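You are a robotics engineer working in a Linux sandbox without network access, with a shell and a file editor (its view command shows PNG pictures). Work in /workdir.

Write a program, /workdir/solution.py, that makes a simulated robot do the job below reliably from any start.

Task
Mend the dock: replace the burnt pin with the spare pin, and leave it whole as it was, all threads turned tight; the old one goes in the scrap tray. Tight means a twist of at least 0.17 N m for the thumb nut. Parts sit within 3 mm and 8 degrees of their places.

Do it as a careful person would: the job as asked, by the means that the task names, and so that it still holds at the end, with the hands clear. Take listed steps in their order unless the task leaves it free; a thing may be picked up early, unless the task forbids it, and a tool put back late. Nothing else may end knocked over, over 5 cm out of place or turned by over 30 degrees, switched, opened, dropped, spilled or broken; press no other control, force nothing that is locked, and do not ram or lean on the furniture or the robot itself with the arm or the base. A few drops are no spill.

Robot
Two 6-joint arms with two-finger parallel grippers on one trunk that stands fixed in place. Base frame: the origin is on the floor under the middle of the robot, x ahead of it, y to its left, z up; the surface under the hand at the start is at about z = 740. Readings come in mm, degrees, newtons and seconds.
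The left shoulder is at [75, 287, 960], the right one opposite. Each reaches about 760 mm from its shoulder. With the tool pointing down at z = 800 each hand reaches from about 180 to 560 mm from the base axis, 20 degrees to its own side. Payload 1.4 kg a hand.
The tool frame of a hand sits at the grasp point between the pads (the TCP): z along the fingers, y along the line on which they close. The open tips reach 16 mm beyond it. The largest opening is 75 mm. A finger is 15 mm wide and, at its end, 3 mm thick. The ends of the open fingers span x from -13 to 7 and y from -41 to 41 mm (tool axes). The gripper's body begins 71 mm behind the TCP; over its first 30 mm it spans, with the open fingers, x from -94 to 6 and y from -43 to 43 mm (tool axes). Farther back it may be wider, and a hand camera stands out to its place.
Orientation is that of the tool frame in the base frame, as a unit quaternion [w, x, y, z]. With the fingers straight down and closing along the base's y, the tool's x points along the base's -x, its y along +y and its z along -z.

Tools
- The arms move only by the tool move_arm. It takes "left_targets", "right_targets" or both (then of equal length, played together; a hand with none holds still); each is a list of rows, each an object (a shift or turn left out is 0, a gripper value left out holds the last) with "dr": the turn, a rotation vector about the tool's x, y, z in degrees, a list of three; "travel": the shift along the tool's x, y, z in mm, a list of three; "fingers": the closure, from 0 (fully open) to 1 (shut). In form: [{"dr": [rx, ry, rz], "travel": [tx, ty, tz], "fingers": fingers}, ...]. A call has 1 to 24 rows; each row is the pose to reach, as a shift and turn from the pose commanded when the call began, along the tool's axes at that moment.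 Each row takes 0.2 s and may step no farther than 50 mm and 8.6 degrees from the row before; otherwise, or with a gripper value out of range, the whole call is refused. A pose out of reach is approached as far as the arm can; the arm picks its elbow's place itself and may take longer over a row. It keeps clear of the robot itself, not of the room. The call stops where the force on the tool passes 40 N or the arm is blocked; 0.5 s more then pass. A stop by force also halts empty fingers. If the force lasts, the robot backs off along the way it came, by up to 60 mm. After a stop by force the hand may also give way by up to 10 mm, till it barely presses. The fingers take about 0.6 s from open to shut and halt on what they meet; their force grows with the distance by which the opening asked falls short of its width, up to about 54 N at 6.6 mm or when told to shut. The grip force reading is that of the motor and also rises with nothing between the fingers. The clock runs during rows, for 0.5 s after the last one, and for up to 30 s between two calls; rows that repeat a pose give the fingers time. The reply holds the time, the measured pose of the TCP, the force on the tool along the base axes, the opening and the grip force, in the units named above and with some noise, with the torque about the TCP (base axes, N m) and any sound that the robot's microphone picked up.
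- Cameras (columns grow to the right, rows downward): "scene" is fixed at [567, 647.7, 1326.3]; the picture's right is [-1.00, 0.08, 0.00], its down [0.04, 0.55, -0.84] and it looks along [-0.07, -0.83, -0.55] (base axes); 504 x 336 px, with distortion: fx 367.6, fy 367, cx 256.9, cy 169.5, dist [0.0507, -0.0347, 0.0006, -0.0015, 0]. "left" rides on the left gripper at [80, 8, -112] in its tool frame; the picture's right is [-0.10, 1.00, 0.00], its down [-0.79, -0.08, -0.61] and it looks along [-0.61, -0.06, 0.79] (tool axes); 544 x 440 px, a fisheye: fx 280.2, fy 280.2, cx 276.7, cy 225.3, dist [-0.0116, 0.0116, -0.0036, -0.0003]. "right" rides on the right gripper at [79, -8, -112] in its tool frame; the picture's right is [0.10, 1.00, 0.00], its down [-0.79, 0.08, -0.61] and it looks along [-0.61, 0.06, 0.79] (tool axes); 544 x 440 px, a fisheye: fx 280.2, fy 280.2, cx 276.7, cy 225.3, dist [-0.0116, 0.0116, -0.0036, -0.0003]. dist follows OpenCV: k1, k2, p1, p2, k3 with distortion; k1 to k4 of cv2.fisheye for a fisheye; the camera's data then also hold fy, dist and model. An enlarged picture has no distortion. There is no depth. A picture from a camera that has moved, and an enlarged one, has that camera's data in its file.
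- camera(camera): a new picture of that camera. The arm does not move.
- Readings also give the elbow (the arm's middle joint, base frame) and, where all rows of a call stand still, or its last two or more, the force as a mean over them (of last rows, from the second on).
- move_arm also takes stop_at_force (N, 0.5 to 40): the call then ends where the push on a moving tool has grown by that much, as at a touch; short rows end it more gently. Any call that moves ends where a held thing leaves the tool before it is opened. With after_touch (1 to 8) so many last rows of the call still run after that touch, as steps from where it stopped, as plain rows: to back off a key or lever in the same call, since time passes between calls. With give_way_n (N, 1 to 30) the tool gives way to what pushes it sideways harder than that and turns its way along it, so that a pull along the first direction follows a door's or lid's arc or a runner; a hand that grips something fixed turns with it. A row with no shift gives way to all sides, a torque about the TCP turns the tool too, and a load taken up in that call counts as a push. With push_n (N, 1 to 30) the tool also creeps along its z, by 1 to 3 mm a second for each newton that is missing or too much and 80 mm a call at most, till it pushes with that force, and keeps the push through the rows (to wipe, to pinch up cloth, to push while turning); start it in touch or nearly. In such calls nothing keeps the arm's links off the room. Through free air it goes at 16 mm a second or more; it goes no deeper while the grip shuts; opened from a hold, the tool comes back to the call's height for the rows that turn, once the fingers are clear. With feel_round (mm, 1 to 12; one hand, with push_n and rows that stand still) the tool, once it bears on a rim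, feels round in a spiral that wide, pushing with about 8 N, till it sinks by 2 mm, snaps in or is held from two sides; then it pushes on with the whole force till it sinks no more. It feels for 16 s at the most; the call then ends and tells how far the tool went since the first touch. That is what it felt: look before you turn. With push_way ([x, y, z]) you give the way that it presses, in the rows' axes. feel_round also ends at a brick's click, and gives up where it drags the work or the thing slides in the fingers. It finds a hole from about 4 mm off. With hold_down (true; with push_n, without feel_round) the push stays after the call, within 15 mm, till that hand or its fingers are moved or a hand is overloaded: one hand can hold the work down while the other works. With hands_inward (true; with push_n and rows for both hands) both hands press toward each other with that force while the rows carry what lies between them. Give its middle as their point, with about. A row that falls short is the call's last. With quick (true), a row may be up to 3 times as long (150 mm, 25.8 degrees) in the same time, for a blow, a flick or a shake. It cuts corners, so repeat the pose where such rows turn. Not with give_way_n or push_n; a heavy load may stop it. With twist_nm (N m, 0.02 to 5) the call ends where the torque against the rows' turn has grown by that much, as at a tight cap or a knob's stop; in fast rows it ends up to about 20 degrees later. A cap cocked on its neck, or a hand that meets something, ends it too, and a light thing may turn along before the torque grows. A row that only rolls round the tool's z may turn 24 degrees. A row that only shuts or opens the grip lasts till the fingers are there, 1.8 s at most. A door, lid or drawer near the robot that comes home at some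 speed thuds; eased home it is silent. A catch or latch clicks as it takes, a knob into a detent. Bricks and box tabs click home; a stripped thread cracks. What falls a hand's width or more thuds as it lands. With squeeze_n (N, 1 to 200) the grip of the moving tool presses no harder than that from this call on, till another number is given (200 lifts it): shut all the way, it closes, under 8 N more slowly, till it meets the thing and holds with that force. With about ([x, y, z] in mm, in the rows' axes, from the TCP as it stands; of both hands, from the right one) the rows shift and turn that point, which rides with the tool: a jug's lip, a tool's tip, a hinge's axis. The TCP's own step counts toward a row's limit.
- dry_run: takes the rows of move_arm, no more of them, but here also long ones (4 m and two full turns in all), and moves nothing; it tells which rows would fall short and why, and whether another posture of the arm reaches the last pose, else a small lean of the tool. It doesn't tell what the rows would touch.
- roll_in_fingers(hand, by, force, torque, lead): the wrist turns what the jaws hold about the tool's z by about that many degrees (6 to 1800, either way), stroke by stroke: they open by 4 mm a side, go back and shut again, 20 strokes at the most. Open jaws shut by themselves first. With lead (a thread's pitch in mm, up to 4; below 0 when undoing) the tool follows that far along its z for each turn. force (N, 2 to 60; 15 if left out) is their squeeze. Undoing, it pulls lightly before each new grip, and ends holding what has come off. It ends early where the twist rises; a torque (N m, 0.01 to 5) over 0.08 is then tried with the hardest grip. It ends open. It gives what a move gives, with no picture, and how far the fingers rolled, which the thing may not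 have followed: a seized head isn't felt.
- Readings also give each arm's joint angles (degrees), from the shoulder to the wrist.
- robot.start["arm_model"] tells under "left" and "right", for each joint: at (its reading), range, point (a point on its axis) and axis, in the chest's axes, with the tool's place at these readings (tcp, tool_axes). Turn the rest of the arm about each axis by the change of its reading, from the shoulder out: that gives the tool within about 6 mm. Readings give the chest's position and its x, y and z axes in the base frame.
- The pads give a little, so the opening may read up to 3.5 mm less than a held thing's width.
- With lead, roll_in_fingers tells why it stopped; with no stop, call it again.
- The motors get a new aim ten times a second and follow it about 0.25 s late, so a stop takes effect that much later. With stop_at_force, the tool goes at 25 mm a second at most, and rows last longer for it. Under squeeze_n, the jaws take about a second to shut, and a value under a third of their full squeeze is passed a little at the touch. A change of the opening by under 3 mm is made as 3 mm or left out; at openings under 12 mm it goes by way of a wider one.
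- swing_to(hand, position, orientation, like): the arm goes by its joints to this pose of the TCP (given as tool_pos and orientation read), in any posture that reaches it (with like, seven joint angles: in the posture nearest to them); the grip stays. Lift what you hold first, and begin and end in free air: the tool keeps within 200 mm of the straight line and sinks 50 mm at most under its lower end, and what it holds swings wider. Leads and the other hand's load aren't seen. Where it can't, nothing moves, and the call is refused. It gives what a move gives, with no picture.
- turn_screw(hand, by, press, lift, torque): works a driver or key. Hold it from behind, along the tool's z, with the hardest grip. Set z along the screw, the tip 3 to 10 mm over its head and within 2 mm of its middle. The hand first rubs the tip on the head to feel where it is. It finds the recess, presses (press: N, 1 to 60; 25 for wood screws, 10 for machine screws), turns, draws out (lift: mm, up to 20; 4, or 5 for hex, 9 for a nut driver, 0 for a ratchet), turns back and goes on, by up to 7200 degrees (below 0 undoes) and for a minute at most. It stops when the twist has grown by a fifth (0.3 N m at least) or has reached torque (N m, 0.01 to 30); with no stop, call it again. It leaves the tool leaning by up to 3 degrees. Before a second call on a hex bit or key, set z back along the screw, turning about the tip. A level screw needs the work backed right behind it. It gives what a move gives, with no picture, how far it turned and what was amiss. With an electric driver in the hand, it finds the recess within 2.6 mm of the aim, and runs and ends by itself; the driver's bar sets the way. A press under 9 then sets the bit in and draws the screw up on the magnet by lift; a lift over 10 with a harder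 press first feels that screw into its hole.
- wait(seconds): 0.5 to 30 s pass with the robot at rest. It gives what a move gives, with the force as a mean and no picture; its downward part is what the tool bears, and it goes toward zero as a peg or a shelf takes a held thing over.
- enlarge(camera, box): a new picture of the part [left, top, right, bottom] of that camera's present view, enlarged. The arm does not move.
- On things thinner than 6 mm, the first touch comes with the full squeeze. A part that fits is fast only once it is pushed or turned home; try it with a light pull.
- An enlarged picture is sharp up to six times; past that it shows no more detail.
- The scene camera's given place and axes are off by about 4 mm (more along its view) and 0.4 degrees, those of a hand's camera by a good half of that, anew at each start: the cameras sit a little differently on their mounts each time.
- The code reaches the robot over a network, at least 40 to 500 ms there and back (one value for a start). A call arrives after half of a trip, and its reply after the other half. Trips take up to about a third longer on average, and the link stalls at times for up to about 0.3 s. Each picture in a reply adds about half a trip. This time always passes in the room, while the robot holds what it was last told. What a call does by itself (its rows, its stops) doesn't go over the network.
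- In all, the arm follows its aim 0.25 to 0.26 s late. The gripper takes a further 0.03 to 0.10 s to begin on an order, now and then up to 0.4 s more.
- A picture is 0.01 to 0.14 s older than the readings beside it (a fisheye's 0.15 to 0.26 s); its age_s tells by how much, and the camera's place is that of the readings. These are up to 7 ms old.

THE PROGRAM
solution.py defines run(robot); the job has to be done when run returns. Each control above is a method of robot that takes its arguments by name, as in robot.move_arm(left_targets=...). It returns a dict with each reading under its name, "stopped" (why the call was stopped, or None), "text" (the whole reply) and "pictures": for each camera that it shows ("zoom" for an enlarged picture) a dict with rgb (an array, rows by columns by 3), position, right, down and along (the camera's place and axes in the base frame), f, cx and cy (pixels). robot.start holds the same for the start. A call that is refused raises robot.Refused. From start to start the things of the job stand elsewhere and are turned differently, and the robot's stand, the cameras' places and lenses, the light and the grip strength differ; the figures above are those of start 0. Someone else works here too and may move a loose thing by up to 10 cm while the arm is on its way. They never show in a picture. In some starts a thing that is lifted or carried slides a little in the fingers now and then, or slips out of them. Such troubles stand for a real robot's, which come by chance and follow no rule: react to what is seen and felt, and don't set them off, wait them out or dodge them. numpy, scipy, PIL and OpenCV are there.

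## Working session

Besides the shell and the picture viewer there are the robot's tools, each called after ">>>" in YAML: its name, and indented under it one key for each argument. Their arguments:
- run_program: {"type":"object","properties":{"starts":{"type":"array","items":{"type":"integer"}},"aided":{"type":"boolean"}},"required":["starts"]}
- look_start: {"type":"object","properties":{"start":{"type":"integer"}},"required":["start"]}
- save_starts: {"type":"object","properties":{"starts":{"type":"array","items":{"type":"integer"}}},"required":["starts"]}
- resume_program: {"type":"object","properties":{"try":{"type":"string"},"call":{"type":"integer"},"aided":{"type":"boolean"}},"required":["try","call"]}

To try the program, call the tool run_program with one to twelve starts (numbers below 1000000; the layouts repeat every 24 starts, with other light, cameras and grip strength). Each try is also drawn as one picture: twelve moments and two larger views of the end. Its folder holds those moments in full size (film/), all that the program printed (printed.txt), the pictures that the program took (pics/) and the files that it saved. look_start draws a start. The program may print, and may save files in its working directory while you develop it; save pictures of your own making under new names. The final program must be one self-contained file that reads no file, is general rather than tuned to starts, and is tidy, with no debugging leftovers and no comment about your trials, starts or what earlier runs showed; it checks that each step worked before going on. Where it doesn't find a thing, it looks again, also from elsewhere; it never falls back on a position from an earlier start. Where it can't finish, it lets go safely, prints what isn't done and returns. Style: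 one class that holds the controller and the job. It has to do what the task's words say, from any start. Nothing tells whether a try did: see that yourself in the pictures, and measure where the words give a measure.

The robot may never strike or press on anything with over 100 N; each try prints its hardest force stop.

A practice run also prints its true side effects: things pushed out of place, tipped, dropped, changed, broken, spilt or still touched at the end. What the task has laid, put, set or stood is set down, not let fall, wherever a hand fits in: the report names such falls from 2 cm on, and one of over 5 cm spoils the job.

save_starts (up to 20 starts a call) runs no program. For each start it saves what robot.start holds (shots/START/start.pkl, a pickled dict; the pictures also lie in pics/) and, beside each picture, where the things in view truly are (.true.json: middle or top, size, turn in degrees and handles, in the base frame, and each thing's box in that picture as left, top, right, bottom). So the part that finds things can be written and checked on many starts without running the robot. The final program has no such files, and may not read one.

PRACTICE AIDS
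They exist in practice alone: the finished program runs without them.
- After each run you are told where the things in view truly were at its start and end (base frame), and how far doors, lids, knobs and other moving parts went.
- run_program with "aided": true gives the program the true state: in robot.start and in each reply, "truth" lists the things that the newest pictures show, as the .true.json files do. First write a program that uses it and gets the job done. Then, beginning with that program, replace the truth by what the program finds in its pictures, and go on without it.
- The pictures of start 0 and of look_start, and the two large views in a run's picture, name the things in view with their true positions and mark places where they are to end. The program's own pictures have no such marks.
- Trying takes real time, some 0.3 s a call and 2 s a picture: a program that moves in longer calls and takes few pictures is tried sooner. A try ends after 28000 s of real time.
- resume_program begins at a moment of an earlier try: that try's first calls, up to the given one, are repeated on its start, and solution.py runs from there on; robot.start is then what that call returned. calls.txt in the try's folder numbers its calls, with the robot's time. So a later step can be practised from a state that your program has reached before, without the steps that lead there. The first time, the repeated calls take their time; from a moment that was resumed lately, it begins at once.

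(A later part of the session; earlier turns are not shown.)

```bash
cd /workdir; cat src/d_job.py
```

```text
# ---------------------------------------------------------------- the job

CELL = 5.0
CELLS = np.stack(np.meshgrid(np.arange(200, 760, CELL), np.arange(-620, 620, CELL), TABLE, indexing="ij"), -1)[:, :, 0]
HOVER, WIDE = 22.0, 66.0


class DockMender:
    """The controller of both arms, of which one works at a time, and the job that they do.

    InterruptedError ends a step that has to be begun anew, and RuntimeError the job."""

    def __init__(self, robot):
        self.robot, self.reading = robot, robot.start
        self.arms = [arm_of(name, robot.start) for name in ("right", "left")]
        self.nuts, self.ring, self.bridge = [nut_of(-STUD_Y), nut_of(STUD_Y)], ring_of(), bridge_of()
        self.burnt, self.spare = pin_of("burnt pin", DARK, DARK, 0), pin_of("spare pin", RED, BRASS, 0)
        self.live, self.tray = pin_of("blue pin", BLUE, BRASS, LIVE_Y), thing_of("scrap tray", TRAY, RED)
        self.things = [*self.nuts, self.ring, self.bridge, self.burnt, self.live, self.spare, self.tray]
        self.dock, self.held, self.hold, self.pictures = None, None, None, []
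        self.clear = np.zeros(CELLS.shape[:2], bool)

    # ------------------------------------------------------------ where things are

    def joints(self):
        arm = self.arm
        seeds = np.array(self.reading[arm.name + "_joint angles"])[JOINTS]
        return solve(arm, read_pose(self.reading, arm.name), seeds, arm.range + (-20, 20))[0]

    def tool(self):
        return true_pose(self.arm, self.joints())

    def eye(self):
        return self.tool() @ self.arm.mount

    def width(self):
        return self.reading[self.arm.name + "_width"]

    def bodies(self, *but):
        """The dock and the things that lie in known places."""
        known = [thing for thing in self.things if thing.pose is not None and not any(thing is one for one in but)]
        return [(DOCK, self.dock)] * (self.dock is not None) + [(thing.shape, thing.pose) for thing in known]

    def hand_in_view(self, load=True):
        into = inv(self.arm.mount)
        hand = [(gripper(round(self.width()), margin=1.2), into)]
        return hand + ([(self.held.shape, into @ self.hold)] if self.held and load else [])

    def in_view(self, *but):
        """All that the camera may see, in its frame."""
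        into = inv(self.eye())
        return (self.hand_in_view(not any(self.held is one for one in but))
                + [(shape, into @ placed) for shape, placed in self.bodies(*but)])

    def clearance(self, shape, poses, limit, *but, floor=TABLE):
        lowest = (poses[:, 2, :3] @ shape.points.T).min(1) + poses[:, 2, 3]
        return np.minimum(lowest - floor, room(shape, poses, self.bodies(*but), limit))

    def lose(self, thing, where):
        thing.pose, thing.last, thing.seated = None, where, False

    # ------------------------------------------------------------ moving

    def send(self, commands, width=None, **options):
        """Plays commanded poses as rows, and notices when the load has slipped out."""
        arm = self.arm
        rows = [{"travel": row[:3].tolist(), "dr": row[3:].tolist()} for row in twist_of(inv(arm.command) @ commands)]
        if width is not None:
            rows[0]["fingers"] = float(np.clip(1 - width / 75, 0, 1))
        self.reading = self.robot.move_arm(**{arm.name + "_targets": rows}, **options)
        short = self.reading["stopped"] or "out of reach" in self.reading["text"]
        arm.command = read_pose(self.reading, arm.name) if short else commands[-1]
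        self.check_load()
        return not short

    def wait(self, seconds):
        self.reading = self.robot.wait(seconds=seconds)
        self.check_load()

    def check_load(self):
        if self.held and self.width() < self.held.width / 3:
            thing, self.held = self.held, None
            self.lose(thing, self.tool() @ self.hold)
            raise InterruptedError(f"the {thing.name} slipped out")

    def follow(self, path, width=None, first=False, **options):
        """Follows rows of joint angles; the fingers take a width on the way, or else first."""
        commands = displaced(links(self.arm, path)[0], self.arm.lead)
        return self.send(np.concatenate([self.arm.command[None]] * first + [commands]), width, quick=True, **options)

    def glide(self, goal, step=5.0):
        """Goes straight to a pose that is near."""
        arm = self.arm
        way = offset(displaced(links(arm, joints_for(arm, goal, 0.5)[0])[0], arm.lead), arm.command)
        share = np.linspace(0, 1, int(min(size(way) / step, 20)) + 3)[1:, None]
        return self.send(displaced(arm.command, way * share ** 2 * (3 - 2 * share)), quick=True)

    def fingers(self, width, squeeze=200):
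        self.send(self.arm.command[None], width, squeeze_n=squeeze)

    def travel(self, goal, width=None):
        """Goes to a pose in an arc that is high enough to keep the hand and its load clear."""
        arm, ends = self.arm, np.array([self.tool(), shift(z=4) @ goal])
        hand, share = gripper(round(max(self.width(), width or 0))), np.linspace(0, 1, 40)[:, None]
        weights = share ** np.arange(4) * (1 - share) ** np.arange(3, -1, -1) * (1, 3, 3, 1)
        first, last, best = self.joints(), joints_for(arm, ends[1])[0], (-np.inf, None)
        for lift in (0, 25, 50, 80, 120, 170, 230):
            path = weights @ [first, *joints_for(arm, shift(z=lift) @ ends)[0], last]
            tools = true_pose(arm, path)
            gaps = self.clearance(hand, tools, 25, floor=TABLE + 30)
            if self.held:
                gaps = np.minimum(gaps, self.clearance(self.held.shape, tools @ self.hold, 25, floor=TABLE + 30))
            away = [size((tools - end)[:, :2, 3]) + size(offset(tools, end)[:, 3:]) for end in ends]
            spare = (gaps - np.minimum(22, np.minimum(gaps[0] + away[0] / 3, gaps[-1] + away[1] / 3))).min()
            best = max(best, (spare, path), key=lambda option: option[0])
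            if spare > -2.5:
                break
        arm.lead = arm.lead * (0.5, 0.5, 1, 0.5, 0.5, 0)
        if not self.follow(paced(best[1], True), width):
            raise InterruptedError("the arm was stopped on its way")

    def rest_pose(self, arm):
        side = np.sign(arm.points[0, 1])
        return pose(aim(25 * side, 10), arm.points[0] * (1, 1, 0) + (230, 110 * side, TABLE + 250))

    def use(self, arm):
        """Changes hands; the idle arm waits at its own side."""
        if arm is not self.arm:
            self.travel(self.rest_pose(self.arm))
            self.arm = arm

    def steer(self, goal, across=0.0, height=0.0):
        """Glides to a pose and adds these shares of what is missing to the lead; gives what is missing."""
        if not self.glide(goal):
            raise InterruptedError("the arm was stopped")
        miss, limit = offset(goal, self.tool()), np.repeat([20, 4], 3)
        self.arm.lead = np.clip(self.arm.lead + miss * np.insert(np.full(5, across), 2, height), -limit, limit)
        return miss

    def lower(self, goal, tolerance=2.0):
        """Lowers the tool through free air onto a pose; tells whether nothing was in the way.

        The joints' friction is steady only while the arm keeps sinking, so it starts higher up for a second go."""
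        for _ in range(3):
            if self.tool()[2, 3] - goal[2, 3] < 15:
                self.steer(shift(z=25) @ goal)
            for height, share in ((12, 0.9), (8, 0.5), (4, 0.3), (0, 0.0)):
                miss = self.steer(shift(z=height) @ goal, 0.7, share)
                if miss[2] < -6 and height < 12:
                    return False
            if size(miss[:2]) < tolerance and abs(miss[2]) < 3:
                break
        return True

    def press(self, goal, depth=4.0):
        """Lowers the tool till it bears lightly on something; gives how far it then is above the goal."""
        height = above = self.tool()[2, 3] - goal[2, 3]
        while height > -depth:
            height, before = max(height - 5, -depth), above
            above = height - self.steer(shift(z=height) @ goal)[2]
            if above - height > 5 and before - above < 1.5:
                break
        return above

    def feel(self, goal, lever):
        """Circles wider and wider under a light push, till the load sinks into its place."""
        start = self.tool()[2, 3]
        centre = shift(z=start - goal[2, 3] - 4.5) @ goal
        for low, high in ((0.3, 1.5), (1.5, 2.4), (2.4, 3.3)):
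            radius, angle = np.linspace(low, high, 16), np.linspace(0, 4 * np.pi, 16)
            moves = np.zeros((16, 6))
            moves[:, 0], moves[:, 1], moves[:, 5] = radius * np.cos(angle), radius * np.sin(angle), lever * np.sin(1.7 * angle)
            self.follow(joints_for(self.arm, displaced(centre, moves), 0.5)[0])
            if self.tool()[2, 3] < start - 2:
                return True
        return False

    def rise(self, height):
        """Draws the hand straight up; tells whether it came free."""
        goal = shift(z=height) @ self.tool()
        self.glide(shift(z=6) @ goal)
        return goal[2, 3] - self.tool()[2, 3] < max(10, height / 3)

    # ------------------------------------------------------------ seeing

    def snap(self, pause=1.0):
        self.wait(pause)
        self.pictures = [picture_of(self.robot.camera(camera=self.arm.name)["pictures"][self.arm.name])]

    def zoom(self, point, radius):
        """Adds an enlargement of what lies round a point."""
        whole, seen = self.pictures[0], apply(inv(self.eye()), point)
        at, half = project(whole, seen), max(45, whole.focal[0] * radius / size(seen))
        if inside(whole, at, 12):
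            box = np.r_[np.maximum(at - half, 0), np.minimum(at + half, whole.corner)].astype(int).tolist()
            self.pictures.append(picture_of(self.robot.enlarge(camera=self.arm.name, box=box)["pictures"]["zoom"], whole))

    def look(self, *spots):
        """Takes a picture and enlarges spots of it, then measures the load and the true pose of the hand."""
        for wary in (True, False):
            self.snap()
            if self.take_bearings(wary):
                break
        for spot in spots:
            self.zoom(*spot)
        if self.held:
            self.measure_load()
        if spots:
            self.take_bearings(False)
        self.map_mat()

    def take_bearings(self, wary):
        """Corrects the hand's pose by the dock; if wary, it refuses a pose so far off that the arm may be swinging."""
        arm, joints = self.arm, self.joints()
        expected = predict(arm, joints, 0.1)
        tool, seated = self.tool(), [thing for thing in self.things if thing.seated]
        over, into = carry_over(inv(self.dock) @ tool), inv(tool @ arm.mount)
        riders = [(thing.shape, inv(self.dock) @ thing.pose) for thing in seated]
        others = self.hand_in_view() + [(shape, into @ placed) for shape, placed in self.bodies(*seated)[1:]]
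        found = match(self.pictures, DOCK, into @ self.dock, over @ expected @ over.T, others, riders)
        if found.expected < 40:
            return True
        if found.share < 0.45:
            return False
        seen = self.dock @ inv(arm.mount @ found.pose)
        jump = twist_of(inv(tool) @ seen)
        if wary and jump @ inv(expected) @ jump > 30:
            return False
        correct(arm, joints, seen, inv(over) @ found.covariance @ inv(over).T)
        for thing, local in zip(seated, found.riders):
            if self.pictures[1:] and not thing.round:
                thing.pose = self.dock @ levelled(local) @ shift(z=thing.seat[2, 3] - TABLE)
        return True

    def map_mat(self):
        """Notes which cells of the table show the bare mat."""
        whole, points = self.pictures[0], apply(inv(self.eye()), CELLS.reshape(-1, 3))
        pixels = project(whole, points)
        seen = inside(whole, pixels, 8) & (size(points) < 520)
        seen[seen] = cast(self.in_view(), unit(points[seen]))[0] == FAR
        seen = cv2.erode(seen.reshape(self.clear.shape).astype(np.uint8), np.ones((5, 5))) > 0
        self.clear[seen] = likeness(whole, MAT, pixels).reshape(self.clear.shape)[seen] > 0.4

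    def measure_load(self):
        """Measures how the load sits in the fingers, where it may have slid or swung about their line."""
        thing, into = self.held, inv(self.arm.mount)
        pivot, others, options = carry_over(inv(self.hold) @ shift(*PAD)), self.in_view(thing), []
        for slide, swing in ((1.0, 2.0), (4.0, 8.0), (8.0, 25.0)):
            covariance = pivot @ spread(slide, 0.4, slide, 0.7 + swing / 8, swing, 0.7 + swing / 8) @ pivot.T
            options.append(match(self.pictures, thing.shape, into @ self.hold, covariance, others))
            if options[-1].share > 0.7:
                break
        found = max(options, key=lambda option: option.share)
        if found.share > 0.4:
            self.hold = self.arm.mount @ found.pose

    def measure(self, thing, guess, across=5.0, height=2.0, tilt=1.5):
        """Fits a thing that lies near a guess; the result holds its pose in the base frame."""
        eye = self.eye()
        covariance = level_spread(guess, across, height, tilt, across)
        found = match(self.pictures, thing.shape, inv(eye) @ guess, covariance, self.in_view(thing))
        found.pose = unspun(eye @ found.pose) if thing.round else eye @ found.pose
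        found.good = found.share > 0.55 and found.count > 25
        return found

    def exposed(self, thing, placed):
        """The share of a thing that is in the picture and hidden by nothing else."""
        points = apply(inv(self.eye()) @ placed, thing.shape.points)
        free = cast(self.in_view(thing), unit(points))[0] > size(points) - 2
        return (free & inside(self.pictures[0], project(self.pictures[0], points), 4)).mean()

    def patches(self, thing):
        """The rays to each patch of a thing's colour that nothing known explains, and that is about its size."""
        whole, eye = self.pictures[0], self.eye()
        rows, columns = np.nonzero(whole.colours[thing.colour] > 0.5)
        pixels = np.c_[columns, rows].astype(float)
        rays = rays_of(whole, pixels)
        colours, ways = cast(self.in_view(thing), rays)[1], rays @ eye[:3, :3].T
        reach = (TABLE + 20 - eye[2, 3]) / np.minimum(ways[:, 2], -1e-3)
        points = eye[:3, 3] + ways * reach[:, None]
        keep = (inside(whole, pixels, 4) & (colours != thing.colour) & (colours != OTHER)
                & ((points > CELLS[0, 0]) & (points < CELLS[-1, -1]))[:, :2].all(1))
        mask = np.zeros(whole.rgb.shape[:2], np.uint8)
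        mask[rows[keep], columns[keep]] = 1
        mask = cv2.morphologyEx(mask, cv2.MORPH_OPEN, np.ones((3, 3)))
        joined = cv2.dilate(mask, np.ones((3, 3) if thing.round else (19, 19)))
        labels = (cv2.connectedComponents(joined)[1] * mask)[rows, columns]
        areas = np.bincount(labels, (reach / whole.focal[0]) ** 2, 1) / thing.shape.radius ** 2
< truncated lines 290-485 >
...          grips, off_middle = grips_of(thing, placed)
                first = self.awkwardness(arm, thing, placed @ grips, self.hover_height(thing, placed))
                first += off_middle / 40 + 0.7 * (arm is not self.arm)
            grip, goal = grid(np.flatnonzero(np.isfinite(first)), np.arange(len(goals)))
            tools = goals[goal] @ grips[grip]
            bounds = first[grip] + costs[goal] + (swivel(arm, tools) / 150) ** 2
            bounds[(np.abs(swivel(arm, tools)) > 135) | (tools[:, 2, 2] > -0.35)] = np.inf
            order = np.argsort(bounds)[:min(2400, np.isfinite(bounds).sum())]
            for batch in np.array_split(order, range(150, len(order), 150)):
                if not len(batch) or best and bounds[batch[0]] > best.cost - 0.4:
                    break
                total = first[grip[batch]] + costs[goal[batch]] + self.awkwardness(arm, thing, tools[batch], rise)
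                if total.min() < (best.cost if best else np.inf):
                    choice = batch[total.argmin()]
                    best = Record(cost=total.min(), arm=arm, grip=grips[grip[choice]], goal=goals[goal[choice]])
        return best

    def is_free(self, thing, poses):
        """Whether there is bare mat for a thing at these poses, with room round it for the fingers."""
        taken = cv2.morphologyEx((~self.clear).astype(np.uint8), cv2.MORPH_OPEN, np.ones((2, 2)))
        gaps = CELL * cv2.distanceTransform(np.pad(1 - taken[1:-1, 1:-1], 1), cv2.DIST_L2, 3)
        cells = np.rint((apply(poses, thing.shape.points[::7]) - CELLS[0, 0])[..., :2] / CELL).astype(int)
        cells = np.clip(cells, 0, np.array(gaps.shape) - 1)
        free = gaps[cells[..., 0], cells[..., 1]].min(1) > 15
        free[free] = room(thing.shape, poses[free], self.bodies(thing), 36) > 35
        return free

    def spots(self, thing):
        """Free places on the mat where a thing can stand, and their costs."""
        xs, ys = grid(np.arange(310, 620, 20.0), np.arange(-480, 481, 20.0))
        poses = shift(xs, ys, TABLE) @ spin(bearing(self.dock[:3, 1]) - 90)
        poses = poses[self.is_free(thing, poses)]
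        costs = size((poses - self.dock)[:, :2, 3]) / 150 + ramp(poses[:, 0, 3], self.dock[0, 3] - 60, self.dock[0, 3] + 40)
        order = np.argsort(costs)[:60]
        if thing.round:
            return self.spun(poses[order], costs[order], ROUND_ABOUT[::2])
        return self.spun(poses[order], costs[order], spin(np.array([0.0, 180.0, 20.0, -20.0])), (0, 1, 0.5, 0.5))

    def spun(self, poses, costs, turns, extra=0.0):
        return (poses[:, None] @ turns).reshape(-1, 4, 4), (costs[:, None] + extra + np.zeros(len(turns))).ravel()

    def seats(self, thing):
        """The poses in which a thing is at home in the dock; a nut first rests on top of its thread."""
        seat = self.dock @ shift(z=THREAD * (thing.shape is NUT)) @ thing.seat
        if thing is self.ring:
            return self.spun(seat[None], np.zeros(1), spin(np.array([0.0, 180.0])), (0, 2))
        return self.spun(seat[None], np.zeros(1), ROUND_ABOUT if thing.round else ROUND_ABOUT[:1])

    def scrap_places(self, _):
        xs, ys = grid((-18, 0, 18), (-26, 0, 26))
        return self.spun(self.tray.pose @ shift(xs, ys, TRAY_FLOOR), np.hypot(xs, ys) / 60, ROUND_ABOUT)

    def detour(self, thing, places):
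        """Free places on the mat from which a thing can go on to where it belongs."""
        held, self.held = self.held, None
        poses, costs = self.spots(thing)
        goals = places(thing)
        costs = costs + size((poses - goals[0][0])[:, :2, 3]) / 150
        found = {}
        for index in np.argsort(costs):
            key = tuple(poses[index, :3, 3 if thing.round else slice(None)].ravel().round(1))
            if key not in found and sum(found.values()) < 6 and len(found) < 40:
                found[key] = self.best_move(thing, poses[index], *goals) is not None
            costs[index] += 0 if found.get(key) else np.inf
        self.held = held
        return poses[np.isfinite(costs)], costs[np.isfinite(costs)]

    def plan(self, thing, places):
        """The next move that brings a thing to one of its places, or else nearer to them."""
        for final, (goals, costs) in ((True, places(thing)), (False, (None, None))):
            if not final:
                goals, costs = self.detour(thing, places)
            move = self.best_move(thing, thing.pose, goals, costs) if len(goals) else None
            if move:
                move.final = final
                return move
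        raise RuntimeError(f"there is no way to move the {thing.name}")

    # ------------------------------------------------------------ handling things

    def spot_of(self, thing, placed):
        return apply(placed, thing.shape.centre), thing.shape.radius + 12

    def pick(self, thing, move):
        """Measures a thing from close by, grips it and lifts it clear."""
        self.use(move.arm)
        rise, believed = self.hover_height(thing, thing.pose), thing.pose
        above = max(apply(believed, thing.shape.points)[:, 2].max() - (believed @ move.grip)[2, 3], 0) + 16
        self.travel(shift(z=min(rise, 18) + above) @ believed @ move.grip, thing.opening)
        self.look(self.spot_of(thing, believed))
        found = self.measure(thing, believed)
        if not found.good:
            self.lose(thing, believed)
            self.search(thing)
            raise InterruptedError(f"the {thing.name} is not where it was")
        thing.pose = placed = found.pose
        if size(offset(placed, believed)) > 12:
            raise InterruptedError(f"the {thing.name} has moved")
        if self.lower(placed @ move.grip):
            self.fingers(0)
        if abs(self.width() - thing.width) > 2.5:
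            self.let_go(thing)
            raise InterruptedError(f"the fingers missed the {thing.name}")
        self.hold = inv(self.tool()) @ placed
        self.hold[1, 3] = inv(move.grip)[1, 3] if thing.round else self.hold[1, 3] - (self.hold @ move.grip)[1, 3]
        self.held, thing.pose, seated, thing.seated = thing, None, thing.seated, False
        if not self.rise(rise):
            self.press(placed @ inv(self.hold), 0)
            self.let_go(thing)
            thing.pose, thing.seated = placed, seated
            return False
        return True

    def let_go(self, thing):
        if self.held:
            thing.pose, self.held = self.tool() @ self.hold, None
        self.fingers(thing.opening)
        self.rise(40)

    def insert(self, thing, goal):
        """Fits the load into its seat; tells whether it went home."""
        entry = self.dock[2, 3] + thing.seat[2, 3] + thing.entry - goal[2, 3]
        mouths = [(0, 0, 0)] if thing.round else [(0, -STUD_Y, 0), (0, STUD_Y, 0)]
        spots = [(apply(goal, mouth) + UP * (entry + 12), 32) for mouth in mouths]
        for _ in range(3):
            if not self.lower(shift(z=entry + 4) @ goal @ inv(self.hold), np.inf):
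                return False
            self.look(*spots)
            if size((apply(self.tool() @ self.hold, mouths) - apply(goal, mouths))[:, :2]).max() < 1.6:
                break
        tool = goal @ inv(self.hold)
        self.steer(shift(z=entry + 1.5) @ tool, 0.7)
        for _ in range(3):
            if self.press(tool) < 2.5:
                return True
            if not self.feel(tool, 0.0 if thing.round else 0.9):
                return False
            tool[:2, 3] = self.tool()[:2, 3]
        return False

    def put(self, thing, places):
        """Carries the load to one of its places, or to a stop on the way; tells whether that was its place."""
        for _ in range(5):
            move = self.plan(thing, places)
            goal, home = move.goal, move.final and places == self.seats
            self.travel(shift(z=self.hover_height(thing, goal)) @ goal @ move.grip)
            self.look(self.spot_of(thing, self.tool() @ self.hold))
            if size(offset(goal @ inv(self.hold), goal @ move.grip)) > 10:
                continue
            if home:
                if not self.insert(thing, goal):
                    self.rise(self.hover_height(thing, goal) + goal[2, 3] - (self.tool() @ self.hold)[2, 3])
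                    continue
            else:
                if move.final and places == self.scrap_places:
                    self.check_tray()
                elif not self.is_free(thing, goal[None])[0]:
                    continue
                self.steer(shift(z=11) @ goal @ inv(self.hold), 0.7, 0.9)
                self.press(goal @ inv(self.hold))
            self.let_go(thing)
            return move.final
        raise RuntimeError(f"the {thing.name} doesn't go into its place")

    def check_tray(self):
        found = self.measure(self.tray, self.tray.pose)
        if not found.good or size(offset(found.pose, self.tray.pose)) > 10:
            self.lose(self.tray, self.tray.pose)
            self.search(self.tray)
            raise InterruptedError("the tray has moved")

    def check(self, thing, places):
        """Measures a thing that was let go; tells whether it is in one of its places."""
        believed = thing.pose
        self.look(self.spot_of(thing, believed))
        found = self.measure(thing, believed, 3.0, 3.0, 3.0)
        thing.pose = found.pose
        if not found.good:
            self.lose(thing, believed)
            if not self.search(thing):
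                self.locate(thing)
        if places == self.seats:
            away = np.abs(offset(thing.pose, self.seats(thing)[0])).min(0)
            thing.seated = size(away[:2]) < 2.8 and away[2] < 2 and tilt_of(thing.pose) < 5 and (thing.round or away[5] < 4)
            return thing.seated
        if places == self.scrap_places:
            return (np.abs(apply(inv(self.tray.pose) @ thing.pose, thing.shape.centre)) < (40, 50, 32)).all()
        return True

    def bring(self, thing, places):
        """Brings a thing to one of its places, and begins anew where something comes between."""
        for _ in range(10):
            try:
                if not self.held:
                    self.locate(thing)
                if places == self.scrap_places:
                    self.locate(self.tray)
                if not self.held and not self.pick(thing, self.plan(thing, places)):
                    if thing.shape is NUT and thing.seated:
                        self.screw(thing, 1.2)
                    continue
                arrived = self.put(thing, places)
                if self.check(thing, places if arrived else self.spots) and arrived:
                    return
            except InterruptedError as trouble:
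                print(f"Beginning anew: {trouble}.")
        raise RuntimeError(f"the {thing.name} could not be moved")

    # ------------------------------------------------------------ the nuts

    def strokes_for(self, nut):
        """The arm, the lean and the run of headings with which the fingers can turn a nut furthest at a time."""
        options, point = [], apply(nut.pose, nut.sites[0, :3, 3] - UP * (nut.sink - 1))
        for arm, lean in ((arm, lean) for arm in self.arms if arm.calibrated for lean in (11, 16, 22, 28, 34, 40)):
            headings = radial(arm, point) + np.arange(-130, 131, 10.0)
            tools = pad_at(point, headings, lean)
            costs = np.maximum(strain(arm, tools), strain(arm, shift(z=30) @ tools))
            good = (costs < 3.5) & (self.clearance(gripper(38), tools, 3, nut) > 1.5)
            runs = np.split(np.arange(len(good)), np.flatnonzero(~good))
            run = max((run[good[run]] for run in runs), key=len)
            if len(run) > 3:
                options.append((len(run) / (1 + lean / 40) / (1 + 0.15 * (arm is not self.arm)), arm, lean, headings[run]))
        if not options:
            raise RuntimeError("a thumb nut is out of reach")
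        return max(options, key=lambda option: option[0])[1:]

    def screw(self, nut, turns):
        """Turns a nut on its stud stroke by stroke, upwards for turns above zero."""
        arm, lean, headings = self.strokes_for(nut)
        self.use(arm)
        first, last = headings[[0, -1]] if turns > 0 else headings[[-1, 0]]
        count = int(np.ceil(abs(turns) * 360 / abs(last - first)))
        last = first + turns * 360 / count

        def grips(start, end, rise=0.0):
            point = apply(nut.pose, nut.sites[0, :3, 3] - UP * (nut.sink - 1.0))
            share = np.linspace(0, 1, 30)
            return joints_for(arm, shift(z=rise * share) @ pad_at(point, start + (end - start) * share, lean), 0.5)[0]

        self.travel(shift(z=30) @ true_pose(arm, grips(first, first)[0]), 38)
        self.look(self.spot_of(nut, nut.pose))
        self.lower(true_pose(arm, grips(first, first)[0]))
        for stroke in range(count):
            height = nut.pose[2, 3] - self.dock[2, 3] - nut.seat[2, 3]
            rise = np.clip(height + PITCH * turns / count, 0, THREAD) - height
            self.follow(paced(grips(first, last, rise)), nut.width - 7, first=True)
            if abs(self.width() - nut.width) > 2.5:
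                raise InterruptedError("the fingers missed the thumb nut")
            nut.pose = shift(z=rise) @ nut.pose
            path = grips(last, first if stroke < count - 1 else last)
            self.follow(paced(path), 38, first=True)
            miss = offset(true_pose(arm, path[-1]), self.tool())
            arm.lead[:3] += np.clip(0.7 * miss[:3], -3, 3)
        self.rise(30)

    def take_off(self, nut):
        self.screw(nut, THREAD / PITCH + 0.3)
        self.bring(nut, self.spots)

    def put_on(self, nut):
        self.bring(nut, self.seats)
        self.screw(nut, -THREAD / PITCH + 0.5)

    # ------------------------------------------------------------ the whole job

    def steps(self):
        yield "look at the dock", self.survey, ()
        for number, nut in enumerate(self.nuts, 1):
            yield f"take off thumb nut {number}", self.take_off, (nut,)
        for thing in (self.ring, self.bridge):
            yield f"take off the {thing.name}", self.bring, (thing, self.spots)
        yield "put the burnt pin in the scrap tray", self.bring, (self.burnt, self.scrap_places)
        for thing in (self.spare, self.bridge, self.ring):
            yield f"fit the {thing.name}", self.bring, (thing, self.seats)
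        for number, nut in enumerate(self.nuts, 1):
            yield f"put on and tighten thumb nut {number}", self.put_on, (nut,)

    def work(self):
        steps = list(self.steps())
        try:
            while steps:
                steps[0][1](*steps[0][2])
                steps.pop(0)
        except (RuntimeError, InterruptedError, self.robot.Refused) as trouble:
            print(f"Stopped: {trouble}. Not done: {'; '.join(name for name, _, _ in steps)}.")
        self.travel(self.rest_pose(self.arm))


def run(robot):
    DockMender(robot).work()
```

```bash
cd /workdir; sed -n 288,490p src/d_job.py
```

```text
        labels = (cv2.connectedComponents(joined)[1] * mask)[rows, columns]
        areas = np.bincount(labels, (reach / whole.focal[0]) ** 2, 1) / thing.shape.radius ** 2
        return [ways[labels == label] for label in range(1, len(areas)) if 0.06 < areas[label] < 4]

    def guesses(self, thing, ways, level, bodies=()):
        """Poses in which a thing on a support of that level would fill a patch, the likeliest first."""
        eye, options = self.eye(), []
        others = self.in_view(thing)
        for rest in thing.rests:
            centre = apply(rest, thing.shape.centre)
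            points = eye[:2, 3] + ways[:, :2] * (TABLE + level + centre[2] - eye[2, 3]) / ways[:, 2:]
            middle = np.percentile(points, (1, 99), axis=0).mean(0)
            turns = [0] if thing.round and rest[2, 2] ** 2 > 0.9 else np.arange(0, 360 if thing.round else 180, 20)
            for yaw in turns:
                guess = shift(*middle, TABLE + level) @ spin(yaw) @ shift(*-centre[:2]) @ rest
                covariance = level_spread(guess, 2 + thing.shape.radius / 12, 2, 1, 7)
                group = [(shape, inv(eye) @ guess @ local) for shape, local in [(thing.shape, np.eye(4)), *bodies]]
                score, placed = align(self.pictures[0], group, covariance, others, 120)
                options.append((score, eye @ placed))
        return sorted(options, key=lambda option: -option[0])

    def search(self, thing):
        """Looks for a thing anywhere in the last picture."""
        eye, patches = self.eye(), self.patches(thing)
        if thing.last is not None:
            patches.sort(key=lambda ways: angle_between(unit(ways.mean(0)), unit(thing.last[:3, 3] - eye[:3, 3])))
        for ways in patches[:4]:
            guesses = [guess for score, guess in self.guesses(thing, ways, 0.0)[:4]
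                       if score > 0.3 and self.exposed(thing, guess) > 0.6]
            if not guesses:
                continue
            self.pictures = self.pictures[:1]
            self.zoom(apply(guesses[0], thing.shape.centre), 1.3 * thing.shape.radius + 10)
            found = max((self.measure(thing, guess, 6.0, 6.0, 2.0) for guess in guesses), key=lambda found: found.share)
            if found.good and found.share > 0.65:
                thing.pose = self.right_way_round(found.pose) if thing is self.bridge else found.pose
                break
        return thing.pose is not None

    def right_way_round(self, placed):
        """The pose of the bridge with its odd hole over the blue pin, or None where the picture doesn't tell."""
        picture, into, contrasts = self.pictures[-1], inv(self.eye()), []
        xs, ys = grid(np.arange(-6, 6.1), np.arange(-6, 6.1))
        for y in (LIVE_Y, -LIVE_Y):
            points = apply(into @ placed, np.c_[xs, ys + y, 10 + 0 * xs])
            pixels = project(picture, points)
            hidden = cast(self.in_view(self.bridge, self.live, self.burnt), unit(points))[0] < size(points)
            if hidden.any() or not inside(picture, pixels, 2).all():
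                return None
            columns, rows = np.rint(pixels).astype(int).T
            contrasts.append(np.log(picture.rgb[rows, columns] + 8).std(0).mean())
        if max(contrasts) < 1.6 * min(contrasts):
            return None
        return placed if contrasts[0] > contrasts[1] else placed @ spin(180)

    def view(self, point, distance, aside=0.0, arms=None):
        """Brings a hand's camera to look at a point; tells whether any arm could."""
        options = []
        for arm in arms or [arm for arm in self.arms if arm.calibrated]:
            swivels, leans, further = grid(aside + np.array([-15, 0, 15]), np.arange(-5, 51, 5), (1, 1.2, 1.5))
            rotations = aim(radial(arm, point) + swivels, leans)
            ahead = arm.mount[:3, 3] + np.outer(distance * further, unit(np.array([-0.27, 0, 1])))
            tools = pose(rotations, point - (rotations @ ahead[..., None])[..., 0])
            costs = strain(arm, tools) + 3 * further + (arm is not self.arm) + np.abs(swivels - aside) / 50
            costs[self.clearance(gripper(round(WIDE)), tools, 30, floor=TABLE + 40) < 25] = np.inf
            options.append((costs.min(), arm, tools[costs.argmin()]))
        cost, arm, tool = min(options, key=lambda option: option[0])
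        if cost < np.inf:
            self.use(arm)
            self.travel(tool, WIDE)
        return cost < np.inf

    def locate(self, thing):
        """Finds a thing: where it was last, from several sides, and then all over the table."""
        middle = self.dock[:3, 3]
        views = [] if thing.last is None else [(np.r_[thing.last[:2, 3], TABLE], 260, aside) for aside in (0, 55, -55)]
        views += [(middle + (x, y, 0), 330, aside) for aside in (0, 45, -45)
                  for x, y in ((-60, -130), (70, -60), (-60, 160), (40, 300), (0, -300), (-180, 0))]
        for view in views:
            if thing.pose is None and self.view(*view):
                self.look()
                self.search(thing)
        if thing.pose is None:
            raise RuntimeError(f"the {thing.name} is nowhere to be seen")

    # ------------------------------------------------------------ the first look round

    def calibrate_camera(self):
        """Measures how the camera sits on its mount, by the fingers in its picture."""
        self.zoom(apply(self.tool(), (-8, 0, 0)), 62)
        hand = gripper(round(self.width(), 1), DARK)
        found = match(self.pictures, hand, inv(self.arm.mount), spread(3, 3, 3, 0.3, 0.3, 0.3), [])
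        if found.share > 0.6:
            self.arm.mount = inv(found.pose)
        self.pictures = self.pictures[:1]
        return found.share > 0.6

    def sight_dock(self):
        """Finds the whole dock in the last picture; gives its pose in the frame of the camera, or None."""
        into, parts = inv(self.eye()), [self.bridge, self.ring, *self.nuts]
        riders = [(thing.shape, thing.seat) for thing in parts]
        around = [(shape, inv(self.bridge.seat) @ local) for shape, local in [(DOCK, np.eye(4)), *riders[1:]]]
        for ways in sorted(self.patches(self.bridge), key=len, reverse=True)[:3]:
            for _, guess in self.guesses(self.bridge, ways, self.bridge.seat[2, 3], around)[:2]:
                found = Record(pose=into @ guess @ inv(self.bridge.seat))
                for scale in (1.0, 0.5):
                    covariance = scale * spread(10, 10, 12, 4, 4, 4)
                    found = match(self.pictures, DOCK, found.pose, covariance, self.hand_in_view(), riders)
                if found.share > 0.65 and found.count > 100:
                    return found.pose
        return None

    def calibrate(self):
        """Ties the working arm to the dock; the first sighting also fixes where the dock is taken to stand."""
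        arm, known = self.arm, [(thing, thing.pose) for thing in self.things]
        dock, self.dock = self.dock, None
        self.snap(1.5)
        for thing in self.things:
            thing.pose = None
        seen = self.sight_dock() if self.calibrate_camera() else None
        self.dock = dock
        for thing, placed in known:
            thing.pose = placed
        if seen is None:
            return False
        tool, placed = self.tool(), self.eye() @ seen
        if dock is None:
            upright = pose(turn(np.degrees(np.cross(placed[:3, 2], UP))), tool[:3, 3]) @ shift(*-tool[:3, 3])
            self.set_dock(levelled(upright @ placed))
        if placed[:3, 1] @ self.dock[:3, 1] < 0:
            seen = seen @ spin(180)
        predict(arm, self.joints(), 0)
        correct(arm, self.joints(), self.dock @ inv(arm.mount @ seen), REMAINDER)
        arm.calibrated = True
        return True

    def set_dock(self, placed):
        self.dock = placed
        for thing in (*self.nuts, self.ring, self.bridge, self.burnt, self.live):
            thing.pose, thing.seated = placed @ thing.seat, True

    def survey(self):
        """Finds the dock with each hand, which way round it stands, and what lies about it."""
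        for self.arm in self.arms[::-1]:
            self.travel(self.rest_pose(self.arm), WIDE)
        spots = [np.array([x, y, TABLE]) for x in (470, 380, 580) for y in (100, 300, -60)]
        for spot, arm in ((spot, arm) for spot in spots for arm in self.arms):
            if self.dock is None and self.view(spot * (1, np.sign(arm.points[0, 1]), 1), 350, arms=[arm]):
                self.calibrate()
        if self.dock is None:
            raise RuntimeError("the dock is nowhere to be seen")
        turned, arms = None, sorted(self.arms, key=lambda arm: -size(arm.points[0] - self.dock[:3, 3]))
        for arm in arms:
            looks = 0
            for distance, aside in ((330, 0), (270, 40), (250, -35), (400, 20), (230, 0), (400, -20)):
                if (looks < 2 or turned is None and arm is arms[-1]) and self.view(self.dock[:3, 3], distance, aside, [arm]):
                    if arm.calibrated or self.calibrate():
                        looks += 1
                        self.look((self.bridge.pose[:3, 3], 70))
                        turned = self.right_way_round(self.bridge.pose) if turned is None else turned
                        for thing in (self.tray, self.spare):
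                            if thing.pose is None:
                                self.search(thing)
        if turned is None:
            raise RuntimeError("the holes in the bridge can't be made out")
        self.set_dock(self.dock if turned[:3, 1] @ self.dock[:3, 1] > 0 else self.dock @ spin(180))
        for thing in (self.tray, self.spare):
            self.locate(thing)

    # ------------------------------------------------------------ planning

    def hover_height(self, thing, placed):
        """How far a thing has to rise from a pose to be clear of the dock or the tray."""
        heights = np.arange(0, 70, 2.0)
        gaps = room(thing.shape, shift(z=heights) @ placed, self.bodies(thing), 3)
        near_tray = self.tray.pose is not None and size((placed - self.tray.pose)[:2, 3]) < 60
        return HOVER + max(heights[gaps < 2.9].max(initial=0), 30 * near_tray)

    def awkwardness(self, arm, thing, tools, rise):
        """The cost of coming down to grips from that height: the arm's strain, and the want of room for the hand."""
        costs = strain(arm, tools)
        for height, need in ((rise, 1.0), (0, -4 if self.held else 0.7), (8, 1.0), (rise / 2, 1.0)):
            good = np.isfinite(costs)
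            if height == rise:
                costs[good] = np.maximum(costs[good], strain(arm, shift(z=rise + 8) @ tools[good]))
                good = np.isfinite(costs)
            gaps = self.clearance(gripper(thing.opening), shift(z=height) @ tools[good], 9, thing)
            costs[good] += np.where(gaps < need, np.inf, (height == 8) * 2 * ramp(gaps, 9, 1))
        return costs

    def best_move(self, thing, placed, goals, costs):
        """The cheapest arm, grip and goal for taking a thing from a pose to one of the goals, or None."""
        best, rise = None, self.hover_height(thing, goals[0])
        for arm in [self.arm] if self.held else [arm for arm in self.arms if arm.calibrated]:
            if self.held:
                grips, first = inv(self.hold)[None], np.zeros(1)
            else:
                grips, off_middle = grips_of(thing, placed)
                first = self.awkwardness(arm, thing, placed @ grips, self.hover_height(thing, placed))
                first += off_middle / 40 + 0.7 * (arm is not self.arm)
            grip, goal = grid(np.flatnonzero(np.isfinite(first)), np.arange(len(goals)))
            tools = goals[goal] @ grips[grip]
            bounds = first[grip] + costs[goal] + (swivel(arm, tools) / 150) ** 2
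```

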